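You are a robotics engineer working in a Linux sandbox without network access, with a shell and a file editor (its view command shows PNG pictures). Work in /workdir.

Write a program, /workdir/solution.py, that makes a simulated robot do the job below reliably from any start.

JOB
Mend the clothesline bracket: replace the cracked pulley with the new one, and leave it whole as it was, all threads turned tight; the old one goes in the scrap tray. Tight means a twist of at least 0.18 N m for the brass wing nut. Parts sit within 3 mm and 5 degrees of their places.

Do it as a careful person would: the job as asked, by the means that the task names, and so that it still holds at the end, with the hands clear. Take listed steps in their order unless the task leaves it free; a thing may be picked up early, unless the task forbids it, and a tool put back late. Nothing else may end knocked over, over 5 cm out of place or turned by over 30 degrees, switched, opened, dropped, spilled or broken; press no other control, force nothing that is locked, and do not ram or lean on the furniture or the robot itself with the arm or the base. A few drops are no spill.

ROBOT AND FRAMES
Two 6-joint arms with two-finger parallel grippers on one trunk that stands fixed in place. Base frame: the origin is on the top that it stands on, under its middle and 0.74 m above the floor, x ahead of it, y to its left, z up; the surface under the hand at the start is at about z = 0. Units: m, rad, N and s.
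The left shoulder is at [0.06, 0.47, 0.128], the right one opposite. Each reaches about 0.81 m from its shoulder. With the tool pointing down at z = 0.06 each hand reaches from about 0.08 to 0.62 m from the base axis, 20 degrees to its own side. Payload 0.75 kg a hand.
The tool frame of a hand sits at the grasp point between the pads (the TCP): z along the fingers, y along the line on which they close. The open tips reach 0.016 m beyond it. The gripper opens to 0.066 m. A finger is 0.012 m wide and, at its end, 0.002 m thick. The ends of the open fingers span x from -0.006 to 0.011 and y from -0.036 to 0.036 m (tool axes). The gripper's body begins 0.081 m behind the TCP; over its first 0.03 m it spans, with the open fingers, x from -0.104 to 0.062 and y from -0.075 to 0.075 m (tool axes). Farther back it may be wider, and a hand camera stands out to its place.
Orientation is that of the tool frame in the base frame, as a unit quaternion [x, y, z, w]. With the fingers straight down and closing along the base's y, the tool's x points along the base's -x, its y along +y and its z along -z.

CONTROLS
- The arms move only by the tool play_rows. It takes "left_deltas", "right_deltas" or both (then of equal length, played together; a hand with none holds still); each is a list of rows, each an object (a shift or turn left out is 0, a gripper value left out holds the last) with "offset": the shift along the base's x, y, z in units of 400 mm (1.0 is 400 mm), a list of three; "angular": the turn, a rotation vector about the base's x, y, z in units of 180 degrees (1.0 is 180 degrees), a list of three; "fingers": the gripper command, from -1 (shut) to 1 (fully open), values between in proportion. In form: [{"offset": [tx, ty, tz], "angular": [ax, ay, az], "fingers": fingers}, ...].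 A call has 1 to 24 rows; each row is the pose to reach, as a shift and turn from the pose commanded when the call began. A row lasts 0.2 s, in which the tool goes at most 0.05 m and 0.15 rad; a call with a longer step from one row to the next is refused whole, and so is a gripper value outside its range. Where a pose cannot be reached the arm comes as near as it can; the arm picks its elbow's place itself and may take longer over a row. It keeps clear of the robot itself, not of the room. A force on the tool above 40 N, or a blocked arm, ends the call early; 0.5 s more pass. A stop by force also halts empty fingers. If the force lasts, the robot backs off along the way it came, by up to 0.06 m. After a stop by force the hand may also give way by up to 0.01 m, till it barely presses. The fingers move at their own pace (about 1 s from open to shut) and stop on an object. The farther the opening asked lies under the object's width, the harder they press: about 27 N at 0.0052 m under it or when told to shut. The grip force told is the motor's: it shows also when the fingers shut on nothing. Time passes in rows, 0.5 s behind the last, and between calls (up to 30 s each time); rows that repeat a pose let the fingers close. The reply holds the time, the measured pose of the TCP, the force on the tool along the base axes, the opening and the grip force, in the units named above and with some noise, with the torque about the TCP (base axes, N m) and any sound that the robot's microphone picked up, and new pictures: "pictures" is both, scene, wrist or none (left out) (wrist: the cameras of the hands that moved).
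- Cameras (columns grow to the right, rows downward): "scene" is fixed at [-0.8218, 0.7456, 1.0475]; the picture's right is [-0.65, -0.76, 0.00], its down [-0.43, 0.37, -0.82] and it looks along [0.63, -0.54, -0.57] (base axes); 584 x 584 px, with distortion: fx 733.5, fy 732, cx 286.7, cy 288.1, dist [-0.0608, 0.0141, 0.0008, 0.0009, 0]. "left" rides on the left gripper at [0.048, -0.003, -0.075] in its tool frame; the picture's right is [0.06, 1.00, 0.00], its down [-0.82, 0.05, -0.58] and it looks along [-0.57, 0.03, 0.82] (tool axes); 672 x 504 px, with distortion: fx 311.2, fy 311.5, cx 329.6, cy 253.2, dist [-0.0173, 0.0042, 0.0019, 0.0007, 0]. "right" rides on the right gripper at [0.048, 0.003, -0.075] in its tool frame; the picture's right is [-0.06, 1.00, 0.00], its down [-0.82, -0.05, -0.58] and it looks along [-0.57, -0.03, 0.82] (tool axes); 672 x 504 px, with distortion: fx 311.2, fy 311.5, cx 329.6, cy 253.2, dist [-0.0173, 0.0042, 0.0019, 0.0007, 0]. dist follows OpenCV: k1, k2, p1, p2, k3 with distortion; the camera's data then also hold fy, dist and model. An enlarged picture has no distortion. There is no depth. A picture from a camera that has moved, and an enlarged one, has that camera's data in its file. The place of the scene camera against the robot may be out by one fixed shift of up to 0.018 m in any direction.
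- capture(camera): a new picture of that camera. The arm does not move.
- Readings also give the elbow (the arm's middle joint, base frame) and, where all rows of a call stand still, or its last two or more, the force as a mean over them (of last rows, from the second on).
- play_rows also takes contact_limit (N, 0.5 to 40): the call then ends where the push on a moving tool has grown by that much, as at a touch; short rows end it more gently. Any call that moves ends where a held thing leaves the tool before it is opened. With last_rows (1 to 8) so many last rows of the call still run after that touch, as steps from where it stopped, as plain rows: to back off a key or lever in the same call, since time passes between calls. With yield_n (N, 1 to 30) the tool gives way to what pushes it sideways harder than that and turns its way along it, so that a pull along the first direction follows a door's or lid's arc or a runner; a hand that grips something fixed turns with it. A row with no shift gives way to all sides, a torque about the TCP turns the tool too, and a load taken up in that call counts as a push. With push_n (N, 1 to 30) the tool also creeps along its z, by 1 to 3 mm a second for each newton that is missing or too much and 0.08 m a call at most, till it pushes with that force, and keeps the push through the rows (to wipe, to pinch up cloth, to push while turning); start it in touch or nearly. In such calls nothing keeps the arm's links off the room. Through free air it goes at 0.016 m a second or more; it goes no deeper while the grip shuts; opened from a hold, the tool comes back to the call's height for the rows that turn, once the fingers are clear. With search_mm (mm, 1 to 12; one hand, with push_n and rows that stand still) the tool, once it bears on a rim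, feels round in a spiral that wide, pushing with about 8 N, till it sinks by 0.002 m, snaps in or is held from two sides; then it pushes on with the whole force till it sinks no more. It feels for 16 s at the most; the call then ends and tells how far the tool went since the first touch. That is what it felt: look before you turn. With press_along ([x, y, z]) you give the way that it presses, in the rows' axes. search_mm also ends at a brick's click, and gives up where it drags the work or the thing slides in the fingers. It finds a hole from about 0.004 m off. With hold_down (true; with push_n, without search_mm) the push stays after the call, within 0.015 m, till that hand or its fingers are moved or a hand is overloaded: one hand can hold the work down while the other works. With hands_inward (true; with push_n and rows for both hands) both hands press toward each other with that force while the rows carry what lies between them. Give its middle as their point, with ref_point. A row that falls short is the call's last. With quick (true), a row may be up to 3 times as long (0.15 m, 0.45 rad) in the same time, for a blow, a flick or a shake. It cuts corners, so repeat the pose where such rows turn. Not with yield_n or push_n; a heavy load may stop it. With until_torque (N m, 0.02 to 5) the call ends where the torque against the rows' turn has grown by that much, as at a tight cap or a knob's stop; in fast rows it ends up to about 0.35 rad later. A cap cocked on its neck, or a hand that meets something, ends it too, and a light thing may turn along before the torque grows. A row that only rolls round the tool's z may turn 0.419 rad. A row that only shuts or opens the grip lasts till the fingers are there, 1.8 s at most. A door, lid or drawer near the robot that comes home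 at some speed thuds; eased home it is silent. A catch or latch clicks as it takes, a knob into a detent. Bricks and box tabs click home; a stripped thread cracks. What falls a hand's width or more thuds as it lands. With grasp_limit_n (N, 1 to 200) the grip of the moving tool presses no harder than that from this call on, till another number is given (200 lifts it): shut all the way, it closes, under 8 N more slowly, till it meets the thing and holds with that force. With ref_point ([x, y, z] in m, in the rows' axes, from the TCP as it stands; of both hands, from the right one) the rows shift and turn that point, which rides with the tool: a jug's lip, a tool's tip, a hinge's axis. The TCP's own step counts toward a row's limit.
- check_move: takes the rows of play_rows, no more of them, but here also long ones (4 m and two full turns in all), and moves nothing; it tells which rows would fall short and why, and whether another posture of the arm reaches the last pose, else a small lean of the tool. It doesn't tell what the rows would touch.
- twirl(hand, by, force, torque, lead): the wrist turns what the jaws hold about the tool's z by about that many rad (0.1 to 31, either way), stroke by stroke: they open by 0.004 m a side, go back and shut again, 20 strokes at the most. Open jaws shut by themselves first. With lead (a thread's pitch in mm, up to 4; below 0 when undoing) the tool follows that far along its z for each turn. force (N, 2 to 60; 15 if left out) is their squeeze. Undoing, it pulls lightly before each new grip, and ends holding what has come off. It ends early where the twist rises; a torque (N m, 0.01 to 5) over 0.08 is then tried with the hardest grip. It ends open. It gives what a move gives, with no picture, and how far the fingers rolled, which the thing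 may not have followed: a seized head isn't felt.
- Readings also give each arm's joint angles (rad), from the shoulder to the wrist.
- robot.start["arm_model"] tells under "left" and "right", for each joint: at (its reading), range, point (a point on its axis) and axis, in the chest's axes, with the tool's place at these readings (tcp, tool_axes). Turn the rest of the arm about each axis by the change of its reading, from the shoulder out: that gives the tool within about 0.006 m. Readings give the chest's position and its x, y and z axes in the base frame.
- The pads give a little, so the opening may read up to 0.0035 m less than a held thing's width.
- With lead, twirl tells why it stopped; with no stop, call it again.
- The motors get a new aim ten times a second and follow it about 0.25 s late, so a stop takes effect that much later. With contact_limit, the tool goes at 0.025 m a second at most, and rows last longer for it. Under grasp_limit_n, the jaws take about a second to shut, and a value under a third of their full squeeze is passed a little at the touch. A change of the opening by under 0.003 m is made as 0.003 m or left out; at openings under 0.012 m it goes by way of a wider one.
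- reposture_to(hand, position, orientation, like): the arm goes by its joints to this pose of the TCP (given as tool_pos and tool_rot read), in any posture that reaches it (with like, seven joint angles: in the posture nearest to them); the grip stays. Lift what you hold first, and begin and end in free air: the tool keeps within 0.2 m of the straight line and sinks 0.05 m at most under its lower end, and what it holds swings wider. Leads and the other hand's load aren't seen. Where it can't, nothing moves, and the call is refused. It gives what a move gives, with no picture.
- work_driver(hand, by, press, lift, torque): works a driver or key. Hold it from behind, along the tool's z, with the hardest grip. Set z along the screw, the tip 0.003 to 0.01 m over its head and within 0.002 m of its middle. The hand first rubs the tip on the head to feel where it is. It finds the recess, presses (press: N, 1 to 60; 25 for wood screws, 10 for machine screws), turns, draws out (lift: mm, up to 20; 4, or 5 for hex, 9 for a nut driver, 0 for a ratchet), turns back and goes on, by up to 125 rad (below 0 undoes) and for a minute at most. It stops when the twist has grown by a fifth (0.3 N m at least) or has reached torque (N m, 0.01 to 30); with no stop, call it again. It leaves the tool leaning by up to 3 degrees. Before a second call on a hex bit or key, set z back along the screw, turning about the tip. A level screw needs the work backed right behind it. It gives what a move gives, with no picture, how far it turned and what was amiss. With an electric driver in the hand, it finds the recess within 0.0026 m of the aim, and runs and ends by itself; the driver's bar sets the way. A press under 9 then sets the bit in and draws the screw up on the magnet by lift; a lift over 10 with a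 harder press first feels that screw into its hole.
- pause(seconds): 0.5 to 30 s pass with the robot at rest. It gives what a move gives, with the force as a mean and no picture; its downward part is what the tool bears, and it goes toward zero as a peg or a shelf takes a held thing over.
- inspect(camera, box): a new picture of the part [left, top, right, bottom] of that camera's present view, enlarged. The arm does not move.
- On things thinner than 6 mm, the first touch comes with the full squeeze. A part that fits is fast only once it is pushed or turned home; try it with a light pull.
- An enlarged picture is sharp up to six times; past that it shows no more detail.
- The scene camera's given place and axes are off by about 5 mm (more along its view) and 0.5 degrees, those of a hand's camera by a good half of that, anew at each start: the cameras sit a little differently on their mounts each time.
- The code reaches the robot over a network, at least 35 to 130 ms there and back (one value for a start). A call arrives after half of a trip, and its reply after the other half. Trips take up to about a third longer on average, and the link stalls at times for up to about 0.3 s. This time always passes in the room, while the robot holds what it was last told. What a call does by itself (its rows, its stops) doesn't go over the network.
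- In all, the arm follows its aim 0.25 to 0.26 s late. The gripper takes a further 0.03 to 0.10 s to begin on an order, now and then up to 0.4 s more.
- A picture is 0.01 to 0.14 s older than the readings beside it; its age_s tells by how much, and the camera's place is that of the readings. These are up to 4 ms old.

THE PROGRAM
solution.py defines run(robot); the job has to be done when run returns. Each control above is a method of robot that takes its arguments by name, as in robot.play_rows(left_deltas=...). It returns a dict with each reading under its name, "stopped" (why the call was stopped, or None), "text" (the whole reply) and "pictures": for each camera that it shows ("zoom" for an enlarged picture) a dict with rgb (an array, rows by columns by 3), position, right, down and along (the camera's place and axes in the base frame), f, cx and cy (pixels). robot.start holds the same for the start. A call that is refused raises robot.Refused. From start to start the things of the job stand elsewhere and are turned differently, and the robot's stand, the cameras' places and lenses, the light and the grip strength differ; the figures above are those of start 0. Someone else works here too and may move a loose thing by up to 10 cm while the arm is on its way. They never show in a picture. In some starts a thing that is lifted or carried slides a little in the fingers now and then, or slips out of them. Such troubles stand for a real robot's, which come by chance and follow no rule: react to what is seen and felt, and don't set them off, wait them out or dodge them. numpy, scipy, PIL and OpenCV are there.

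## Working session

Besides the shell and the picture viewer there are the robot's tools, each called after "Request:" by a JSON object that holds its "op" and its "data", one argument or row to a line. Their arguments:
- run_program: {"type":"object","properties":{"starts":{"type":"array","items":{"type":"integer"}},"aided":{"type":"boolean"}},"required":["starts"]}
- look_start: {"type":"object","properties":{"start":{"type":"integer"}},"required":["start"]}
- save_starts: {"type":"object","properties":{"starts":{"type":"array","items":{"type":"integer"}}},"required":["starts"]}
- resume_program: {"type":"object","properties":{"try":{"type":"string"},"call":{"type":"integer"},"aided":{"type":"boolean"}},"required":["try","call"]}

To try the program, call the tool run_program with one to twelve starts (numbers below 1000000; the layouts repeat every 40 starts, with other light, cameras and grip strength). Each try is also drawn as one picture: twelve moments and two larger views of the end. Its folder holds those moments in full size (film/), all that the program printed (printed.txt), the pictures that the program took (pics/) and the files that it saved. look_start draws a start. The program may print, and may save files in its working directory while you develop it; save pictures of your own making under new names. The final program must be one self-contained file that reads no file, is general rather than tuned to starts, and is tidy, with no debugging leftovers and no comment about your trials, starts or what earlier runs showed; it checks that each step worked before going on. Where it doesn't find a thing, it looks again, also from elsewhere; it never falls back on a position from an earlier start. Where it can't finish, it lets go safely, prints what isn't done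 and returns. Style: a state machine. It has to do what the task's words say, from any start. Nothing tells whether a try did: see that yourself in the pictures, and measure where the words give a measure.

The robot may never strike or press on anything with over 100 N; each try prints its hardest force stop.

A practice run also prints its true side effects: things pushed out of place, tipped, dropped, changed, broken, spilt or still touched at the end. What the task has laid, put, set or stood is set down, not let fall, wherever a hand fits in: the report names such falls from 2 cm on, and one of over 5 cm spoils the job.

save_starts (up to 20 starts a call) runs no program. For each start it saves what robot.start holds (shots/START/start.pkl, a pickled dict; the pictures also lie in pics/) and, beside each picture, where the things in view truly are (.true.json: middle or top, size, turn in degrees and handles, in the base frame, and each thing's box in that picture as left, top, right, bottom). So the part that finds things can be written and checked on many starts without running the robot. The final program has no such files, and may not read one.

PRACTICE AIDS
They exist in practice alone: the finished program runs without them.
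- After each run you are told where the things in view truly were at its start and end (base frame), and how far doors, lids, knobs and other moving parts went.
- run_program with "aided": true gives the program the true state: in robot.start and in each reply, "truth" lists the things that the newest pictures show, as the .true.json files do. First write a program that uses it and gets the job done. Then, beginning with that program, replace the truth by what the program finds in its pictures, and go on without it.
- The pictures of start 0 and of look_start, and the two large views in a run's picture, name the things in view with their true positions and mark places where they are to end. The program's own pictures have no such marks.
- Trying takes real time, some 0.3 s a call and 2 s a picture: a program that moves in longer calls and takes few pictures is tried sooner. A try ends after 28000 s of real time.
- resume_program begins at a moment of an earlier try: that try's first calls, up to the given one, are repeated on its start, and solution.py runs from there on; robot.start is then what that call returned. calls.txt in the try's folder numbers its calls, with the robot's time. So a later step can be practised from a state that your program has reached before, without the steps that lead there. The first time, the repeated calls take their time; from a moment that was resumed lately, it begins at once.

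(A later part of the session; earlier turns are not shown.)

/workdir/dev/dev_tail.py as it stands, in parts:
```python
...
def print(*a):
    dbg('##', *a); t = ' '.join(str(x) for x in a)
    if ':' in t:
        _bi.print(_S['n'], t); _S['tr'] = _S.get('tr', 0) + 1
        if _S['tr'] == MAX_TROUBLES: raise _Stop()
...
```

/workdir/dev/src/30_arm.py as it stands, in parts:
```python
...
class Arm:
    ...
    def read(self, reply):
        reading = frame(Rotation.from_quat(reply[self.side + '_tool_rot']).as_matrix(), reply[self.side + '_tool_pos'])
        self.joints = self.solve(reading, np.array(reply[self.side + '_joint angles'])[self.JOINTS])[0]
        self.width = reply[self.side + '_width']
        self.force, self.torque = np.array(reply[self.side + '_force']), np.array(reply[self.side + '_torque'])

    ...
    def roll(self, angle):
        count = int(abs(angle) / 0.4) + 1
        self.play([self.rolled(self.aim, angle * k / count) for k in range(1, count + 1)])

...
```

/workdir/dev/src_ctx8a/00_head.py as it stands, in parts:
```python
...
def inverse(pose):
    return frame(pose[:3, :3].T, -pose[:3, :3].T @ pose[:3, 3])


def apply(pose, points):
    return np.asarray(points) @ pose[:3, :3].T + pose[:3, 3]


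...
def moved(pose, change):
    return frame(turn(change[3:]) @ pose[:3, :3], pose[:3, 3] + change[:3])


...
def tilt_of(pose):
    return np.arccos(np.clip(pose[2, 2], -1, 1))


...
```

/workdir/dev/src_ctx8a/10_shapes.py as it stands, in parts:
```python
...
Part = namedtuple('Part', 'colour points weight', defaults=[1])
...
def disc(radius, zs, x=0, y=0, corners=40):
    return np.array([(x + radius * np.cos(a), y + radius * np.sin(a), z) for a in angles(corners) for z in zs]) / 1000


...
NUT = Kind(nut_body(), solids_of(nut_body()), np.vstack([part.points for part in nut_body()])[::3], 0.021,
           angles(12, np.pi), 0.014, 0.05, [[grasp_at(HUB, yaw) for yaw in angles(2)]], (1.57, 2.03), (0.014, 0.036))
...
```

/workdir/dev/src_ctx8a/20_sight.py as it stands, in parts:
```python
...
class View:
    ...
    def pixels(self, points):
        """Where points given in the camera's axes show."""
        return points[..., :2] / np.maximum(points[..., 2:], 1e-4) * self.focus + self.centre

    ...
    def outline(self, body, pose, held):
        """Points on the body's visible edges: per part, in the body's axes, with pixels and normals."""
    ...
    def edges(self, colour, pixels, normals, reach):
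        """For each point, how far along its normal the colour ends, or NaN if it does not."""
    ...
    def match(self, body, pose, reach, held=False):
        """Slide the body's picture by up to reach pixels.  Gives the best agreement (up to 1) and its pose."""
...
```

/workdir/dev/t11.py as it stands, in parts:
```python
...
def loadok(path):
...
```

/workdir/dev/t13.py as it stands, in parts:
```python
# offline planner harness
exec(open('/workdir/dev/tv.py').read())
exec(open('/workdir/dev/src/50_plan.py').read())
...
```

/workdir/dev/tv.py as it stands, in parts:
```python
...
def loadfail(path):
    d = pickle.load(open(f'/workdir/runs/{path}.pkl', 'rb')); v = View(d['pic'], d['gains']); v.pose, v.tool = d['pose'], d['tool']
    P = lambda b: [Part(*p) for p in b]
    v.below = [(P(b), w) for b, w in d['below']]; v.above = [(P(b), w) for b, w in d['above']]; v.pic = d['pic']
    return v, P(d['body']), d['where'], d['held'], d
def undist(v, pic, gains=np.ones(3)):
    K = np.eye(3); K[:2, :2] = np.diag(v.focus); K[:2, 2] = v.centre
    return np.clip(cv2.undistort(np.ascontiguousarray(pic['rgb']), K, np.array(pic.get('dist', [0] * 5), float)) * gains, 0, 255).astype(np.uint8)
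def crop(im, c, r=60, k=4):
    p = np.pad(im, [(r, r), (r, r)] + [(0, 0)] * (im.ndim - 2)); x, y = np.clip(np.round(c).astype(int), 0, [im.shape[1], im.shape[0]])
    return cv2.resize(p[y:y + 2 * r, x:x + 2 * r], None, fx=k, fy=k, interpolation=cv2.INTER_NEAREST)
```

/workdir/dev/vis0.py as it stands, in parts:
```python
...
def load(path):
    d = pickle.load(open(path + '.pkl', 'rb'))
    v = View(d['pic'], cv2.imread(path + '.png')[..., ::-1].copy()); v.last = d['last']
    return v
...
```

Request:
{"op": "run_program", "data": {
  "starts": [41,42,45,47,49,92,44,46],
  "aided": true
}}

```text
start 41: the program ran to its end; ended at 1342 s after 704 calls; force stops 0; side effects: none; picture: runs/033_start41/film.png
truly, at the start (base frame, m): pulley middle [0.195, -0.015, 0.068], turned -90.0 degrees; pulley middle [0.233, -0.379, 0.009], turned 146.0 degrees; pulley middle [0.195, -0.195, 0.068], turned -90.0 degrees; keeper bar middle [0.195, -0.105, 0.083], turned -90.0 degrees; brass wing nut middle [0.195, -0.015, 0.099], turned -90.0 degrees; brass wing nut middle [0.195, -0.195, 0.099], turned -90.0 degrees; cracked pulley middle [0.195, -0.105, 0.068], turned -90.0 degrees; scrap tray top [0.23, 0.195, 0.004], turned -86.0 degrees; leaflet middle [0.453, -0.192, 0.133], turned -96.0 degrees; scrap tray middle [0.23, 0.195, 0.014], turned -86.0 degrees
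truly, at the end (base frame, m): pulley middle [0.195, -0.015, 0.068], turned -90.0 degrees; pulley middle [0.233, -0.379, 0.009], turned 146.0 degrees; pulley middle [0.195, -0.195, 0.068], turned -90.0 degrees; keeper bar middle [0.195, -0.105, 0.083], turned -90.0 degrees; brass wing nut middle [0.041, -0.166, 0.007], turned -94.0 degrees; brass wing nut middle [0.135, -0.225, 0.011], turned 78.0 degrees; cracked pulley middle [0.195, -0.105, 0.068], turned -90.0 degrees; scrap tray top [0.23, 0.195, 0.004], turned -86.0 degrees; leaflet middle [0.453, -0.192, 0.133], turned -96.0 degrees; scrap tray middle [0.23, 0.195, 0.014], turned -86.0 degrees
149 unscrew: DROPPED the wing nut
285 unscrew: DROPPED the wing nut
333 lay_aside: the wing nut is not where it was
375 lay_aside: the wing nut is not where it was
549 lay_aside: the wing nut is not where it was
583 lay_aside: the wing nut is not where it was
609 lay_aside: the right hand bears on something
632 lay_aside: the wing nut is not where it was
654 lay_aside: the wing nut is not where it was
676 lay_aside: the wing nut is not where it was
698 lay_aside: the wing nut is not where it was
704 Not done: the wing nut is not in its place; the wing nut is not in its place; the new pulley is not in its place; a wing nut is not tight; a wing nut is not tight; the cracked pulley is not in the scrap tray
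calls 704 time 1342.0

start 42: the program ran to its end; ended at 783 s after 446 calls; force stops 0; side effects: none; picture: runs/033_start42/film.png
truly, at the start (base frame, m): pulley middle [0.195, -0.015, 0.068], turned -90.0 degrees; pulley middle [0.179, -0.377, 0.009], turned 133.0 degrees; pulley middle [0.195, -0.195, 0.068], turned -90.0 degrees; keeper bar middle [0.195, -0.105, 0.083], turned -90.0 degrees; brass wing nut middle [0.195, -0.015, 0.099], turned -90.0 degrees; brass wing nut middle [0.195, -0.195, 0.099], turned -90.0 degrees; cracked pulley middle [0.195, -0.105, 0.068], turned -90.0 degrees; scrap tray top [0.23, 0.195, 0.004], turned -86.0 degrees; leaflet middle [0.419, -0.163, 0.133], turned -83.0 degrees; scrap tray middle [0.23, 0.195, 0.014], turned -86.0 degrees
truly, at the end (base frame, m): pulley middle [0.195, -0.015, 0.068], turned -90.0 degrees; pulley middle [0.179, -0.377, 0.009], turned 133.0 degrees; pulley middle [0.195, -0.195, 0.068], turned -88.0 degrees; keeper bar middle [0.195, -0.105, 0.083], turned -90.0 degrees; brass wing nut middle [0.195, -0.015, 0.099], turned -90.0 degrees; brass wing nut middle [0.301, -0.418, 0.007], turned 67.0 degrees; cracked pulley middle [0.195, -0.105, 0.068], turned -90.0 degrees; scrap tray top [0.23, 0.195, 0.004], turned -86.0 degrees; scrap tray middle [0.23, 0.195, 0.014], turned -86.0 degrees; leaflet middle [0.421, -0.16, 0.133], turned -83.0 degrees
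159 unscrew: DROPPED the wing nut
197 lay_aside: the wing nut is not where it was
249 lay_aside: the wing nut is not where it was
281 lay_aside: the wing nut is not where it was
307 lay_aside: the wing nut is not where it was
336 lay_aside: the wing nut is not where it was
362 lay_aside: the wing nut is not where it was
388 lay_aside: the wing nut is not where it was
413 lay_aside: the wing nut is not where it was
439 lay_aside: the wing nut is not where it was
446 Not done: the wing nut is not in its place; the new pulley is not in its place; a wing nut is not tight; the cracked pulley is not in the scrap tray
calls 446 time 782.3

start 45: the program ran to its end; ended at 1561 s after 798 calls; force stops 0; side effects: none; picture: runs/033_start45/film.png
truly, at the start (base frame, m): pulley middle [0.195, -0.015, 0.068], turned -90.0 degrees; pulley middle [0.312, -0.244, 0.009], turned 135.0 degrees; pulley middle [0.195, -0.195, 0.068], turned -90.0 degrees; keeper bar middle [0.195, -0.105, 0.083], turned -90.0 degrees; brass wing nut middle [0.195, -0.015, 0.099], turned -90.0 degrees; brass wing nut middle [0.195, -0.195, 0.099], turned -90.0 degrees; cracked pulley middle [0.195, -0.105, 0.068], turned -90.0 degrees; scrap tray top [0.23, 0.195, 0.004], turned -86.0 degrees; leaflet middle [0.487, 0.026, 0.133], turned -85.0 degrees; scrap tray middle [0.23, 0.195, 0.014], turned -86.0 degrees
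truly, at the end (base frame, m): pulley middle [0.195, -0.015, 0.068], turned -90.0 degrees; pulley middle [0.312, -0.244, 0.009], turned 135.0 degrees; pulley middle [0.195, -0.195, 0.068], turned -90.0 degrees; keeper bar middle [0.195, -0.105, 0.083], turned -90.0 degrees; brass wing nut middle [0.314, -0.387, 0.011], turned 88.0 degrees; brass wing nut middle [0.077, -0.155, 0.011], turned 90.0 degrees; cracked pulley middle [0.195, -0.105, 0.068], turned -90.0 degrees; scrap tray top [0.23, 0.195, 0.004], turned -86.0 degrees; scrap tray middle [0.23, 0.195, 0.014], turned -86.0 degrees
301 unscrew: DROPPED the wing nut
342 lay_aside: the wing nut is not where it was
366 lay_aside: the wing nut is not where it was
387 lay_aside: the wing nut is not where it was
411 lay_aside: the wing nut is not where it was
435 lay_aside: the wing nut is not where it was
460 lay_aside: the wing nut is not where it was
663 lay_aside: the wing nut is not where it was
704 lay_aside: the wing nut is not where it was
779 lay_aside: there is no room for the wing nut
798 Not done: the wing nut is not in its place; the wing nut is not in its place; the new pulley is not in its place; a wing nut is not tight; a wing nut is not tight; the cracked pulley is not in the scrap tray
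calls 798 time 1561.4

start 47: the program ran to its end; ended at 1579 s after 819 calls; force stops 0; side effects: none; picture: runs/033_start47/film.png
truly, at the start (base frame, m): pulley middle [0.195, -0.015, 0.068], turned -90.0 degrees; pulley middle [0.171, -0.364, 0.009], turned 41.0 degrees; pulley middle [0.195, -0.195, 0.068], turned -90.0 degrees; keeper bar middle [0.195, -0.105, 0.083], turned -90.0 degrees; brass wing nut middle [0.195, -0.015, 0.099], turned -90.0 degrees; brass wing nut middle [0.195, -0.195, 0.099], turned -90.0 degrees; cracked pulley middle [0.195, -0.105, 0.068], turned -90.0 degrees; scrap tray top [0.23, 0.195, 0.004], turned -86.0 degrees; leaflet middle [0.52, -0.047, 0.133], turned -106.0 degrees; scrap tray middle [0.23, 0.195, 0.014], turned -86.0 degrees
truly, at the end (base frame, m): pulley middle [0.195, -0.015, 0.068], turned -92.0 degrees; pulley middle [0.195, -0.105, 0.068], turned 91.0 degrees; pulley middle [0.195, -0.195, 0.068], turned -90.0 degrees; keeper bar middle [0.195, -0.105, 0.083], turned -90.0 degrees; brass wing nut middle [0.195, -0.015, 0.105], turned 91.0 degrees; brass wing nut middle [0.195, -0.195, 0.105], turned -92.0 degrees; cracked pulley middle [0.227, 0.198, 0.013], turned 171.0 degrees; scrap tray top [0.23, 0.195, 0.004], turned -86.0 degrees; scrap tray middle [0.23, 0.195, 0.014], turned -86.0 degrees; leaflet middle [0.52, -0.047, 0.133], turned -106.0 degrees
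166 unscrew: DROPPED the wing nut
359 unscrew: DROPPED the wing nut
498 scrap: DROPPED the cracked pulley
675 mount: DROPPED the new pulley
711 mount: DROPPED the keeper bar
calls 819 time 1578.6

start 49: the program ran to its end; ended at 1012 s after 563 calls; force stops 0; side effects: none; picture: runs/033_start49/film.png
truly, at the start (base frame, m): pulley middle [0.195, -0.015, 0.068], turned -90.0 degrees; pulley middle [0.099, -0.153, 0.009], turned 137.0 degrees; pulley middle [0.195, -0.195, 0.068], turned -90.0 degrees; keeper bar middle [0.195, -0.105, 0.083], turned -90.0 degrees; brass wing nut middle [0.195, -0.015, 0.099], turned -90.0 degrees; brass wing nut middle [0.195, -0.195, 0.099], turned -90.0 degrees; cracked pulley middle [0.195, -0.105, 0.068], turned -90.0 degrees; scrap tray top [0.23, 0.195, 0.004], turned -86.0 degrees; leaflet middle [0.49, -0.16, 0.133], turned -71.0 degrees; scrap tray middle [0.23, 0.195, 0.014], turned -86.0 degrees
truly, at the end (base frame, m): pulley middle [0.195, -0.015, 0.068], turned -90.0 degrees; pulley middle [0.099, -0.153, 0.009], turned 137.0 degrees; pulley middle [0.195, -0.195, 0.068], turned -90.0 degrees; keeper bar middle [0.195, -0.105, 0.083], turned -90.0 degrees; brass wing nut middle [0.195, -0.015, 0.099], turned -90.0 degrees; brass wing nut middle [0.282, -0.275, 0.007], turned -165.0 degrees; cracked pulley middle [0.195, -0.105, 0.068], turned -90.0 degrees; scrap tray top [0.23, 0.195, 0.004], turned -86.0 degrees; scrap tray middle [0.23, 0.195, 0.014], turned -86.0 degrees; leaflet middle [0.49, -0.16, 0.133], turned -71.0 degrees
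146 unscrew: DROPPED the wing nut
170 lay_aside: the right hand bears on something
328 lay_aside: the right hand bears on something
367 lay_aside: the right hand bears on something
404 lay_aside: the right hand bears on something
439 lay_aside: the right hand bears on something
479 lay_aside: the right hand bears on something
512 lay_aside: the right hand bears on something
535 lay_aside: the wing nut is not where it was
558 lay_aside: the wing nut is not where it was
563 Not done: the wing nut is not in its place; the new pulley is not in its place; a wing nut is not tight; the cracked pulley is not in the scrap tray
calls 563 time 1011.6

start 92: the program ran to its end; ended at 841 s after 470 calls; force stops 0; side effects: none; picture: runs/033_start92/film.png
truly, at the start (base frame, m): pulley middle [0.295, -0.015, 0.068], turned -90.0 degrees; pulley middle [0.263, -0.407, 0.009], turned -49.0 degrees; pulley middle [0.295, -0.195, 0.068], turned -90.0 degrees; keeper bar middle [0.295, -0.105, 0.083], turned -90.0 degrees; brass wing nut middle [0.295, -0.015, 0.099], turned -90.0 degrees; brass wing nut middle [0.295, -0.195, 0.099], turned -90.0 degrees; cracked pulley middle [0.295, -0.105, 0.068], turned -90.0 degrees; scrap tray top [0.33, 0.195, 0.004], turned -86.0 degrees; scrap tray middle [0.33, 0.195, 0.014], turned -86.0 degrees; leaflet middle [0.593, -0.068, 0.133], turned -82.0 degrees
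truly, at the end (base frame, m): pulley middle [0.295, -0.015, 0.068], turned -90.0 degrees; pulley middle [0.263, -0.407, 0.009], turned -49.0 degrees; pulley middle [0.295, -0.195, 0.068], turned -90.0 degrees; keeper bar middle [0.295, -0.105, 0.083], turned -90.0 degrees; brass wing nut middle [0.295, -0.015, 0.099], turned -90.0 degrees; brass wing nut middle [0.43, -0.227, 0.007], turned 104.0 degrees; cracked pulley middle [0.295, -0.105, 0.068], turned -90.0 degrees; scrap tray top [0.33, 0.195, 0.004], turned -86.0 degrees; scrap tray middle [0.33, 0.195, 0.014], turned -86.0 degrees
174 unscrew: DROPPED the wing nut
238 lay_aside: the wing nut is not where it was
270 lay_aside: the wing nut is not where it was
292 lay_aside: the wing nut is not where it was
322 lay_aside: the wing nut is not where it was
344 lay_aside: the wing nut is not where it was
366 lay_aside: the wing nut is not where it was
404 lay_aside: the wing nut is not where it was
434 lay_aside: the wing nut is not where it was
464 lay_aside: the wing nut is not where it was
470 Not done: the wing nut is not in its place; the new pulley is not in its place; a wing nut is not tight; the cracked pulley is not in the scrap tray
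calls 470 time 840.5

start 44: the program ran to its end; ended at 1370 s after 721 calls; force stops 0; side effects: none; picture: runs/033_start44/film.png
truly, at the start (base frame, m): pulley middle [0.105, -0.035, 0.068], turned 90.0 degrees; pulley middle [0.22, 0.351, 0.009], turned -81.0 degrees; pulley middle [0.105, 0.145, 0.068], turned 90.0 degrees; keeper bar middle [0.105, 0.055, 0.083], turned 90.0 degrees; brass wing nut middle [0.105, -0.035, 0.099], turned 90.0 degrees; brass wing nut middle [0.105, 0.145, 0.099], turned 90.0 degrees; cracked pulley middle [0.105, 0.055, 0.068], turned 90.0 degrees; scrap tray top [0.07, -0.245, 0.004], turned 94.0 degrees; scrap tray middle [0.07, -0.245, 0.014], turned 94.0 degrees
truly, at the end (base frame, m): pulley middle [0.105, -0.035, 0.068], turned 90.0 degrees; pulley middle [0.105, 0.056, 0.068], turned -62.0 degrees; pulley middle [0.105, 0.145, 0.068], turned 90.0 degrees; keeper bar middle [0.104, 0.056, 0.083], turned 90.0 degrees; brass wing nut middle [0.105, -0.035, 0.105], turned -90.0 degrees; brass wing nut middle [0.105, 0.145, 0.105], turned -89.0 degrees; cracked pulley middle [0.071, -0.252, 0.013], turned 174.0 degrees; scrap tray top [0.07, -0.249, 0.004], turned 94.0 degrees; scrap tray middle [0.07, -0.249, 0.014], turned 94.0 degrees; leaflet middle [-0.25, -0.052, 0.133], turned 101.0 degrees
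156 unscrew: DROPPED the wing nut
324 unscrew: DROPPED the wing nut
427 scrap: DROPPED the cracked pulley
522 mount: DROPPED the new pulley
calls 721 time 1370.3

start 46: the program ran to its end; ended at 1527 s after 834 calls; force stops 0; side effects: none; picture: runs/033_start46/film.png
truly, at the start (base frame, m): pulley middle [0.195, -0.015, 0.068], turned -90.0 degrees; pulley middle [0.128, -0.328, 0.009], turned 130.0 degrees; pulley middle [0.195, -0.195, 0.068], turned -90.0 degrees; keeper bar middle [0.195, -0.105, 0.083], turned -90.0 degrees; brass wing nut middle [0.195, -0.015, 0.099], turned -90.0 degrees; brass wing nut middle [0.195, -0.195, 0.099], turned -90.0 degrees; cracked pulley middle [0.195, -0.105, 0.068], turned -90.0 degrees; scrap tray top [0.23, 0.195, 0.004], turned -86.0 degrees; scrap tray middle [0.23, 0.195, 0.014], turned -86.0 degrees; leaflet middle [0.563, -0.062, 0.133], turned -97.0 degrees
truly, at the end (base frame, m): pulley middle [0.195, -0.015, 0.068], turned -90.0 degrees; pulley middle [0.195, -0.105, 0.068], turned 20.0 degrees; pulley middle [0.195, -0.194, 0.068], turned -90.0 degrees; keeper bar middle [0.195, -0.106, 0.083], turned -90.0 degrees; brass wing nut middle [0.195, -0.015, 0.105], turned 90.0 degrees; brass wing nut middle [0.195, -0.195, 0.105], turned 90.0 degrees; cracked pulley middle [0.232, 0.196, 0.013], turned 172.0 degrees; scrap tray top [0.23, 0.195, 0.004], turned -86.0 degrees; scrap tray middle [0.23, 0.195, 0.014], turned -86.0 degrees; leaflet middle [0.563, -0.062, 0.133], turned -97.0 degrees
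158 unscrew: DROPPED the wing nut
306 unscrew: DROPPED the wing nut
359 lay_aside: DROPPED the keeper bar
426 scrap: DROPPED the cracked pulley
523 mount: DROPPED the new pulley
549 lay_aside: the right hand cannot reach [ 0.188 -0.105  0.094]
660 mount: the keeper bar slipped in the fingers
728 mount: the right hand cannot reach [ 0.195 -0.192  0.129]
calls 834 time 1527.2
```

```bash
cd /workdir; L() { awk -v a=$2 -v b=$3 '$1>=a && $1<=b' runs/$1/dbg.txt | grep -v -E 'check:|route' | cut -c1-235; }; L 033_start42 159 282
```

```text
 159  323.6 ## unscrew: DROPPED the wing nut
 161  326.3    rise in tool axes [1.1, 0.7, -45.1] F [0.1, 1.0, -2.6]
 161  326.3 ## find wing nut
 165  330.5    align right True ['0.97/322'] [-1.0, -0.2, -0.2] [-0.4, 0.4, -0.1]
 165  330.5   search wing nut False None 0.09/3 [201.8, -197.2, 129.2] y-93 t2.2 TRUE [195.0, -15.0, 99.0] y-90 t0 err [7.0, -181.8, 40.7]
 165  330.5   follow wing nut False ['0.00/0'] [201.8, -197.2, 129.2] y-93 t2.2 d [0.0, 0.0, 0.0] tool [3.7, 0.2, 70.5] TRUE [195.0, -15.0, 99.0] y-90 t0 err [7.0, -181.8, 40.7]
 169  344.6    align right True ['0.95/308'] [-0.2, 0.0, -0.0] [0.0, 0.0, -0.1]
 169  344.6   search wing nut True astray 0.20/12 [217.4, -222.8, 55.7] y-104 t13.2 TRUE [327.0, -349.0, 7.0] y73 t90 err [-110.3, 128.5, 59.0]
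 173  359.2    align right True ['0.93/165'] [0.8, 0.7, 0.6] [-0.0, 0.1, -0.0]
 173  359.2   search wing nut True astray 0.19/21 [325.6, -354.2, 7.0] y-120 t89.9 TRUE [327.0, -349.0, 7.0] y73 t90 err [7.7, -10.5, 0.0]
 173  359.2 ## lay_aside wing nut
 173  359.2  plan transfer none 0.1s
 174  359.2  plan rake right 13.47 [334.2, -346.6, 13.1] y82 t40.1 [0. 0. 1.] [-11.1, -80.2, -0.0] 0.4s
 179  383.5    align right False ['0.93/14', '0.93/14'] [0.0, 0.0, 0.0] [0.0, 0.0, 0.0]
 179  383.5   follow wing nut True ['0.63/48', '0.71/53'] [317.6, -352.0, -1.4] y-110 t90.2 d [-8.0, 2.2, -8.4] tool [-66.0, -16.7, 71.1] TRUE [327.0, -349.0, 7.0] y73 t90 err [0.5, -6.6, -8.4]
 179  383.5 ## lay_aside wing nut
 182  383.5  plan transfer right 13.72 [325.8, -355.3, 11.7] y-20 t14.0 [-0.23  0.06  0.97] 0.2s
 184  383.5  plan rake right 7.34 [331.3, -337.3, 16.0] y-110 t40.1 [0. 0. 1.] [-27.2, -76.3, -0.0] 0.3s
 190  397.6    align right False ['0.28/11', '0.35/18'] [0.0, 0.0, 0.0] [0.0, 0.0, 0.0]
 190  397.6   follow wing nut True ['0.00/0', '0.87/27'] [319.0, -341.2, -0.8] y-113 t90.1 d [1.4, 10.9, 0.6] tool [66.6, 10.7, 69.8] TRUE [327.0, -349.0, 7.0] y73 t90 err [1.6, 3.7, -7.8]
 190  397.6 ## lay_aside wing nut
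 190  397.6  plan transfer none 0.1s
 192  397.6  plan rake right 9.02 [333.7, -327.4, 16.0] y-113 t40.1 [0. 0. 1.] [-32.0, -74.4, -0.0] 0.4s
 197  405.0    align right False ['0.86/28'] [0.0, 0.0, 0.0] [0.0, 0.0, 0.0]
 197  405.0   follow wing nut False ['0.00/0'] [319.0, -341.2, -0.8] y-113 t90.1 d [0.0, 0.0, 0.0] tool [76.2, 8.5, 60.0] TRUE [327.0, -349.0, 7.0] y73 t90 err [1.6, 3.7, -7.8]
 197  405.0   search wing nut False astray 0.00/0 [319.0, -341.2, -0.8] y-113 t90.1 TRUE [327.0, -349.0, 7.0] y73 t90 err [1.6, 3.7, -7.8]
 197  405.0 ## lay_aside: the wing nut is not where it was
 199  414.2    rise in tool axes [-27.6, 3.0, -33.5] F [0.0, -0.4, -4.3]
 199  414.2 ## find wing nut
 205  421.8    align right False ['0.00/0'] [0.0, 0.0, 0.0] [0.0, 0.0, 0.0]
 205  421.8   search wing nut True astray 0.48/21 [320.3, -347.7, 7.0] y-118 t89.5 TRUE [327.0, -349.0, 7.0] y73 t90 err [2.5, -3.7, 0.1]
 211  433.7    align right False ['0.00/0'] [0.0, 0.0, 0.0] [0.0, 0.0, 0.0]
 211  433.7   search wing nut True astray 0.42/20 [320.1, -349.6, 7.0] y-111 t90.0 TRUE [327.0, -349.0, 7.0] y73 t90 err [2.9, -4.3, -0.0]
 211  433.7 ## lay_aside wing nut
 214  433.7  plan transfer right 20.60 [332.5, -354.4, 21.2] y159 t13.9 [0. 0. 1.] 0.2s
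 216  433.7  plan rake right 8.63 [334.1, -335.1, 16.0] y-111 t40.1 [0. 0. 1.] [-28.4, -75.9, -0.0] 0.4s
 221  448.1    align right False ['0.64/24'] [0.0, 0.0, 0.0] [0.0, 0.0, 0.0]
 221  448.1   follow wing nut True ['1.00/22', '0.95/20'] [317.4, -349.0, 6.2] y-104 t90.1 d [-2.7, 0.6, -0.8] tool [71.2, 10.9, 57.1] TRUE [327.0, -349.0, 7.0] y73 t90 err [0.5, -2.6, -0.8]
 224  457.5    settle 2 [331.4, -334.5, 45.3] y-111 t40.1 [-0.9, 0.6, -0.3] F [-0.8, 0.4, -1.1]
 225  459.5    play right 7 {'contact_limit': 10} [327.1, -331.8, 14.6] F [-0.2, -2.0, 5.0] Tz 0.05 w 0.007 
 225  459.5    shift [-0.0, -0.0, -30.0] -> [3.7, -0.2, -25.3] F [-0.2, -2.0, 5.0] w 0.007 True
 226  463.4    play right 9 {'contact_limit': 15} [300.5, -402.9, 13.0] F [4.1, 2.7, 0.6] Tz -0.1 w 0.007 
 226  463.4    shift [-28.4, -75.9, -0.0] -> [-27.4, -71.3, -0.9] F [4.1, 2.7, 0.6] w 0.007 True
 227  464.9    rise in tool axes [-26.5, 5.7, -36.9] F [-0.5, 0.2, -4.5]
 227  464.9 ## find wing nut
 232  470.8    align right False ['0.00/0'] [0.0, 0.0, 0.0] [0.0, 0.0, 0.0]
 232  470.8   search wing nut True astray 0.42/20 [291.1, -421.4, 7.0] y-109 t89.6 TRUE [301.0, -418.0, 7.0] y67 t90 err [-0.0, -6.8, 0.1]
 238  479.2    align right False ['0.00/0'] [0.0, 0.0, 0.0] [0.0, 0.0, 0.0]
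 238  479.2   search wing nut True astray 0.36/16 [292.2, -419.7, 7.0] y-109 t90.0 TRUE [301.0, -418.0, 7.0] y67 t90 err [1.1, -5.2, -0.0]
 238  479.2 ## lay_aside wing nut
 245  479.2  plan transfer right 4.09 [311.4, -426.2, 19.5] y-20 t41.8 [0. 0. 1.] 0.3s
 249  490.7    align right False ['0.00/0'] [0.0, 0.0, 0.0] [0.0, 0.0, 0.0]
 249  490.7   follow wing nut False ['0.58/60', '0.57/62'] [292.2, -419.7, 7.0] y-109 t90.0 d [0.0, 0.0, 0.0] tool [43.5, -2.2, 79.7] TRUE [301.0, -418.0, 7.0] y67 t90 err [1.1, -5.2, -0.0]
 249  490.7   search wing nut False astray 0.00/0 [292.2, -419.7, 7.0] y-109 t90.0 TRUE [301.0, -418.0, 7.0] y67 t90 err [1.1, -5.2, -0.0]
 249  490.7 ## lay_aside: the wing nut is not where it was
 251  497.9    rise in tool axes [-29.6, 0.5, -32.2] F [0.1, -0.3, -2.7]
 251  497.9 ## find wing nut
 258  508.1    align right False ['0.00/0'] [0.0, 0.0, 0.0] [0.0, 0.0, 0.0]
 258  508.1   search wing nut True astray 0.33/15 [291.4, -420.1, 7.0] y-113 t89.9 TRUE [301.0, -418.0, 7.0] y67 t90 err [0.0, -6.3, 0.0]
 263  516.6    align right False ['0.00/0'] [0.0, 0.0, 0.0] [0.0, 0.0, 0.0]
 263  516.6   search wing nut True astray 0.48/22 [292.4, -419.3, 7.0] y-110 t90.0 TRUE [301.0, -418.0, 7.0] y67 t90 err [1.2, -5.0, -0.0]
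 263  516.6 ## lay_aside wing nut
 270  516.6  plan transfer right 3.75 [314.7, -427.4, 16.4] y159 t41.8 [0. 0. 1.] 0.3s
 273  524.0    align right False ['0.00/0'] [0.0, 0.0, 0.0] [0.0, 0.0, 0.0]
 273  524.0   follow wing nut True ['0.82/63', '0.84/63'] [290.6, -419.4, 2.5] y-115 t90.3 d [-1.8, -0.1, -4.5] tool [-40.0, 0.9, 84.8] TRUE [301.0, -418.0, 7.0] y67 t90 err [-0.9, -5.8, -4.5]
 274  528.4    settle 1 [312.2, -429.3, 40.8] y154 t42.1 [0.2, 1.1, -0.3] F [0.5, 1.3, -0.2]
 275  528.4    align right False ['0.00/0'] [0.0, 0.0, 0.0] [0.0, 0.0, 0.0]
 275  528.4   follow wing nut False ['0.62/64', '0.62/64'] [290.6, -419.4, 2.5] y-115 t90.3 d [0.0, 0.0, 0.0] tool [-7.1, -0.3, 45.2] TRUE [301.0, -418.0, 7.0] y67 t90 err [-0.9, -5.8, -4.5]
 275  528.4   search wing nut True astray 0.11/9 [290.2, -419.1, 7.1] y-116 t91.6 TRUE [301.0, -418.0, 7.0] y67 t90 err [-1.4, -5.7, -0.2]
 278  541.5    settle 3 [311.7, -429.7, 15.8] y154 t43.5 [0.9, 0.4, -0.4] F [3.7, 0.6, -1.7]
 279  541.5    align right False ['0.00/0'] [0.0, 0.0, 0.0] [0.0, 0.0, 0.0]
 279  541.5   follow wing nut True ['0.63/81', '0.67/87'] [290.3, -418.7, 3.9] y-119 t92.5 d [0.1, 0.4, -3.2] tool [11.5, -0.7, 26.7] TRUE [301.0, -418.0, 7.0] y67 t90 err [-1.5, -5.8, -3.6]
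 280  545.1    settle 1 [311.5, -430.4, 12.3] y151 t44.4 [0.3, 0.1, 0.7] F [1.3, 0.1, 0.1]
 281  545.1    align right False ['0.00/0'] [0.0, 0.0, 0.0] [0.0, 0.0, 0.0]
 281  545.1   follow wing nut False ['0.63/83', '0.61/81'] [290.3, -418.7, 3.9] y-119 t92.5 d [0.0, 0.0, 0.0] tool [12.6, -0.8, 24.9] TRUE [301.0, -418.0, 7.0] y67 t90 err [-1.5, -5.8, -3.6]
 281  545.1   search wing nut False astray 0.31/42 [290.3, -418.7, 3.9] y-119 t92.5 TRUE [301.0, -418.0, 7.0] y67 t90 err [-1.5, -5.8, -3.6]
 281  545.1 ## lay_aside: the wing nut is not where it was
```

```bash
cd /workdir; cat > dev/crops.py <<'E'
# crops.py out cols r k files(run/vNNNN_tag)... : enlarged crops round the fitted body, raw and outlined
exec(open('/workdir/dev/tv.py').read())
out, cols, r, k = sys.argv[1], *map(int, sys.argv[2:5]); T = []
for f in sys.argv[5:]:
    f = f.replace('runs/', '').replace('.jpg', '').replace('.pkl', ''); d = pickle.load(open(f'/workdir/runs/{f}.pkl', 'rb')); im = cv2.imread(f'/workdir/runs/{f}.jpg')
    p = apply(inverse(d['pose']) @ d['where'], np.vstack([b[1] for b in d['body']]).mean(axis=0)); c = p[:2] / p[2] * 311 + [330, 253]
    t = cv2.resize(crop(im, c, r, 1), None, fx=k, fy=k, interpolation=cv2.INTER_CUBIC); cv2.putText(t, f[9:], (2, 12), 0, 0.4, (0, 255, 255)); T.append(t)
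T += [T[0] * 0] * (-len(T) % cols); cv2.imwrite(out, np.vstack([np.hstack(T[i:i + cols]) for i in range(0, len(T), cols)]))
E
ls runs/033_*/*follow_FAIL.jpg | wc -l; python3 dev/crops.py /tmp/m.png 5 55 2 $(ls runs/033_*/*follow_FAIL.jpg | awk 'NR%3==0' | head -25)
```

```text
78
```

View /tmp/m.png

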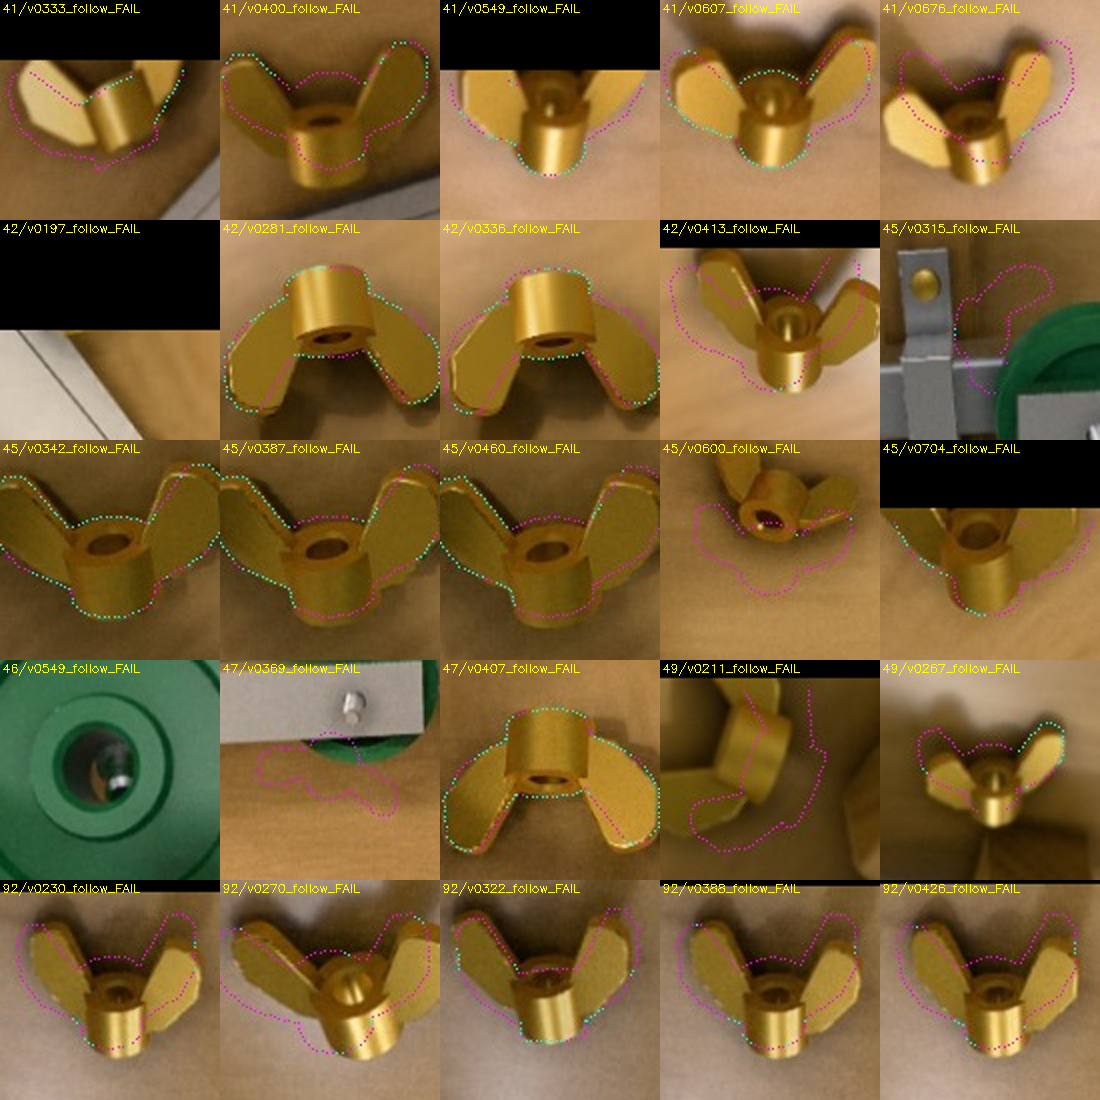

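```bash
cd /workdir; cat dev/t11.py | head -30; python3 - <<'E'
exec(open('/workdir/dev/tv.py').read())
T=[]
for f in ['033_start42/v0281_follow_FAIL','033_start47/v0407_follow_FAIL','033_start45/v0387_follow_FAIL','033_start92/v0230_follow_FAIL']:
    v,body,where,held,d=loadfail(f); im=undist(v,v.pic)[...,::-1]
    c=v.pixels(apply(inverse(v.pose)@where,np.array([0,0,0.01])))
    T.append(cv2.resize(crop(np.clip(im*1.3,0,255).astype(np.uint8),c,66,1),None,fx=4,fy=4,interpolation=cv2.INTER_CUBIC))
cv2.imwrite('/tmp/m.png',np.vstack([np.hstack(T[:2]),np.hstack(T[2:])]))
E
```

```text
# replay ok follow pkls (picture from pics/): t11.py run/vNNNN_follow ...
exec(open('/workdir/dev/tv.py').read())
import os
def loadok(path):
    d = pickle.load(open(f'/workdir/runs/{path}.pkl', 'rb'))
    if d['pic'] is None:
        run, name = path.split('/'); n = int(name[1:5])
        caps = [int(l.split()[0]) for l in open(f'/workdir/runs/{run}/calls.txt') if l.strip().endswith('capture')]
        fs = sorted((f for f in glob.glob(f'/workdir/runs/{run}/pics/*.json') if not os.path.basename(f).startswith('000_') and 'true' not in f), key=lambda f: int(os.path.basename(f).split('_')[0]))
        f = fs[caps.index(n)]
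        pic = json.load(open(f)); pic['rgb'] = cv2.imread(f[:-5] + '.png')[..., ::-1].copy(); d['pic'] = pic
    v = View(d['pic'], d['gains']); v.pose, v.tool = d['pose'], d['tool']
    P = lambda b: [Part(*p) for p in b]
    v.below = [(P(b), w) for b, w in d['below']]; v.above = [(P(b), w) for b, w in d['above']]; v.pic = d['pic']
    return v, P(d['body']), d['where'], d['held'], d
if __name__ == '__main__':
    for name, guess in (('v0379_follow', at(0.327, 0.1976, 0, np.radians(94))), ('v0389_follow', at(0.3248, 0.1984, 0, np.radians(94))), ('v0394_follow', at(0.3365, 0.2131, -0.01, np.radians(97)))):
        v, body, where, held, d = loadok('030_start237/' + name)
        print(name, np.array(v.pic['position']), v.pose[:3, 3])
        for yaw in (0, np.pi / 2):
            s, p = v.match(TRAY.body, guess @ at(yaw=yaw), 40)
            q, r = Room.trace(v, TRAY.body, p, (0.01, 0.01, 0.004, 0.02, 0.02, 0.3))
            print('  ', round(s, 2), p[:3, 3], round(q), r[:3, 3], np.degrees(yaw_of(r)).round())
```

View /tmp/m.png

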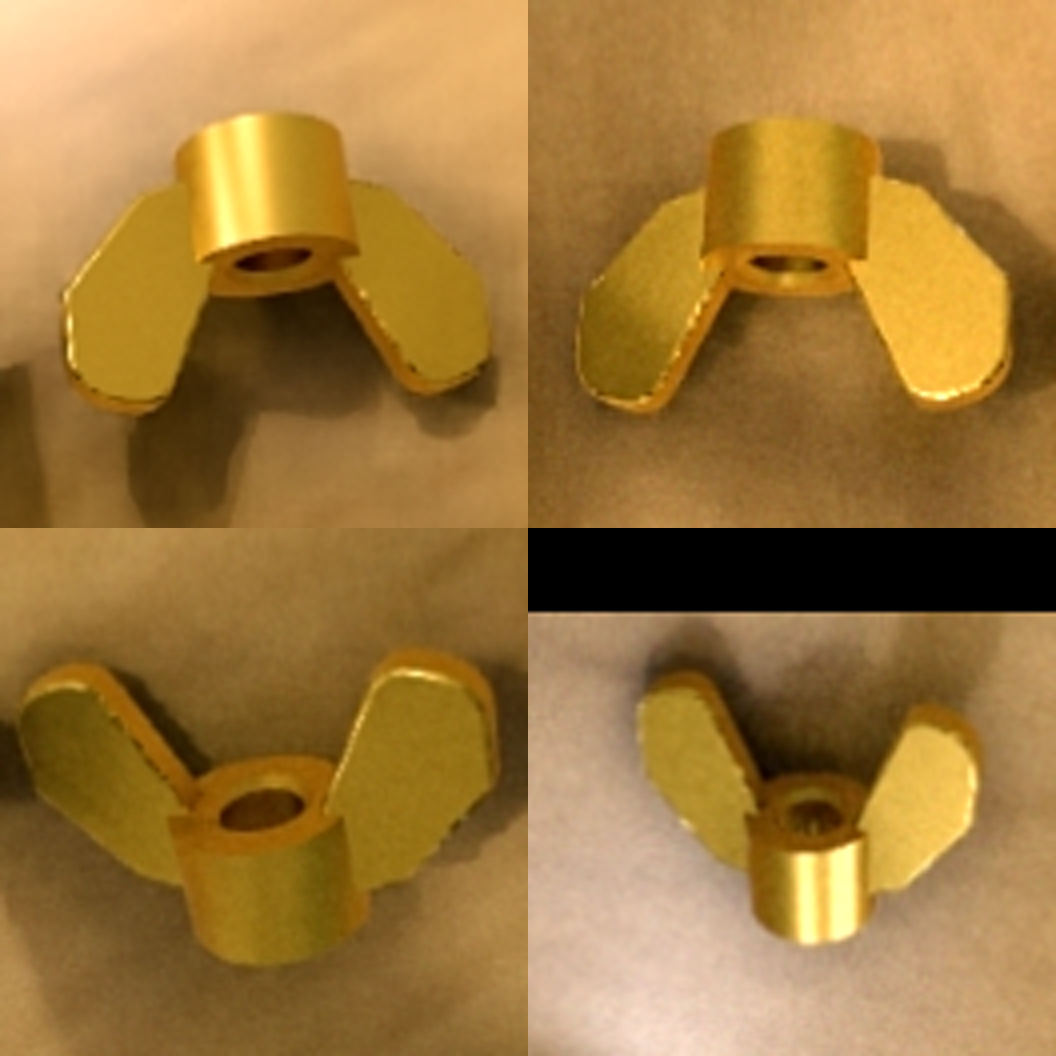

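```bash
cd /workdir; grep -h -A12 '"brass wing nut"' shots/0/pics/000_right.true.json | head -30 | tr -d '\n ' | cut -c1-300; echo; cat > dev/t15.py <<'E'
# fit the nut's shape
exec(open('/workdir/dev/t11.py').read().split("if __name__")[0])
from scipy.optimize import least_squares
from scipy.sparse import lil_matrix
cv2.setNumThreads(1)
S0 = np.array([7, 11, 1.6, 7, 2.5, 10, 3.8, 15, 7.3, 18, 12.8, 17.6, 19, 15.5, 21, 12.5, 21, 11, 19.3, 5.5, 10.5])
def body_of(s):
    wing = [(5, s[4])] + s[3:].reshape(-1, 2).tolist()
    wings = [np.array([(side * x, y, z) for x, z in wing for y in (-s[2], s[2])]) / 1000 for side in (-1, 1)]
    return [Part('brass', p) for p in [disc(s[0], (0, s[1]), corners=24)] + wings]
rng = np.random.default_rng(1); V = []
def isnut(d): return len(d['body']) == 3 and d['body'][0][0] == 'brass'
fs = sorted(glob.glob('/workdir/runs/033_*/v*_follow*.pkl') + glob.glob('/workdir/runs/033_*/v*_hold*.pkl')); rng.shuffle(fs); nt = nu = 0
for f in fs:
    d = pickle.load(open(f, 'rb'))
    if not isnut(d) or np.linalg.norm(d['where'][:3, 3] - d['pose'][:3, 3]) > 0.14: continue
    tip = tilt_of(d['where']) > 0.8
    if tip and nt >= 36 or not tip and nu >= 24: continue
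    v, body, where, held, d = loadok(f[14:-4]); st = v.match(NUT.body, where, 30, held)[1]
    fit = v.fit(NUT.body, lambda x: moved(where, x), np.diag([.01, .01, .01, .1, .1, .3]), st, held)
    if fit.support > 0.55 and fit.edges > 60: V.append([v, moved(where, fit.values), held, tip]); nt += tip; nu += not tip
print(nt, nu)
def sdist(v, part, pose, px):
    c = v.pixels(apply(inverse(v.pose) @ pose, part.points)); h = c[cv2.convexHull(c.astype(np.float32), returnPoints=False)[:, 0]]
    e = np.roll(h, -1, 0) - h; n = e[:, ::-1] * [1, -1] / (np.hypot(*e.T)[:, None] + 1e-9)
    return (px @ n.T - (h * n).sum(1)).max(1)
def score(s):
    R = [(v.fit(body_of(s), lambda x: moved(p, x), np.diag([.01, .01, .004, .05, .05, .3]), None, h), t) for v, p, h, t in V]
    return [np.round(np.percentile([f.support for f, t in R if t == k], [10, 50, 90]), 2) for k in (True, False)]
s = S0.copy(); print(score(s))
for it in range(3):
    O = []
    for v, p, h, t in V:
        b = body_of(s); o = []
        for part, _, px, n in v.outline(b, p, h):
            off = v.edges('brass', px, n, 4); ok = np.isfinite(off); o.append(([i for i in range(3) if b[i] is part][0], px[ok] + n[ok] * off[ok, None]))
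        O.append(o)
    def res(x):
        b = body_of(x[:len(s)]); r = []
        for (v, p, h, t), o, y in zip(V, O, x[len(s):].reshape(-1, 6)):
            q = moved(p, y * [1e-3, 1e-3, 1e-3, .02, .02, .02]); r += [sdist(v, b[i], q, px) for i, px in o] + [y * 0.1]
        return np.concatenate(r + [(x[:len(s)] - S0) * 0.7, [(x[3:len(s):2].max() - 18) * 1]])
    n = len(res(np.r_[s, np.zeros(6 * len(V))])); M = lil_matrix((n, len(s) + 6 * len(V))); M[:, :len(s)] = 1; a = 0
    for k, o in enumerate(O): m = sum(len(px) for _, px in o) + 6; M[a:a + m, len(s) + 6 * k:len(s) + 6 * k + 6] = 1; a += m
    x = least_squares(res, np.r_[s, np.zeros(6 * len(V))], jac_sparsity=M, loss='cauchy', f_scale=0.7, max_nfev=15, diff_step=None).x
    s = x[:len(s)]
    for e, y in zip(V, x[len(s):].reshape(-1, 6)): e[1] = moved(e[1], y * [1e-3, 1e-3, 1e-3, .02, .02, .02])
    print(s[:3].round(2), s[3:].reshape(-1, 2).round(1).tolist(), score(s))
E
time python3 dev/t15.py
```

```text
{"time_s":0.0,"things":[{"name":"pulley","centre":[0.195,-0.015,0.068],"size":[0.056,0.056,0.018],"yaw":-90.0,"tilt":0,"foot_top_z":[0.059,0.077]},{"name":"pulley","centre":[0.234,-0.332,0.009],"size":[0.056,0.056,0.018],"yaw":-114.0,"tilt":0,"foot_top_z":[0.0,0.018],"box":[120,-6,199,57]},{"name":"

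36 24
[array([0.83, 0.89, 0.94]), array([0.9 , 0.96, 0.99])]
[ 7.03 10.83  1.57] [[6.9, 2.9], [10.0, 4.0], [14.6, 7.8], [18.2, 12.6], [18.0, 18.8], [15.4, 20.7], [12.3, 21.0], [10.7, 19.6], [5.5, 10.5]] [array([0.88, 0.96, 1.  ]), array([0.88, 0.96, 1.  ])]
[ 7.01 10.82  1.56] [[6.8, 3.0], [10.1, 4.0], [14.5, 7.9], [18.2, 12.5], [18.1, 18.7], [15.4, 20.7], [12.3, 21.0], [10.7, 19.6], [5.5, 10.5]] [array([0.9 , 0.96, 1.  ]), array([0.88, 0.96, 1.  ])]
[ 7.02 10.82  1.56] [[6.8, 3.2], [10.2, 4.0], [14.5, 7.9], [18.1, 12.4], [18.1, 18.6], [15.5, 20.7], [12.3, 21.0], [10.7, 19.6], [5.5, 10.5]] [array([0.89, 0.96, 1.  ]), array([0.88, 0.95, 1.  ])]
real	1m20.771s
user	1m8.758s
sys	0m12.064s
```

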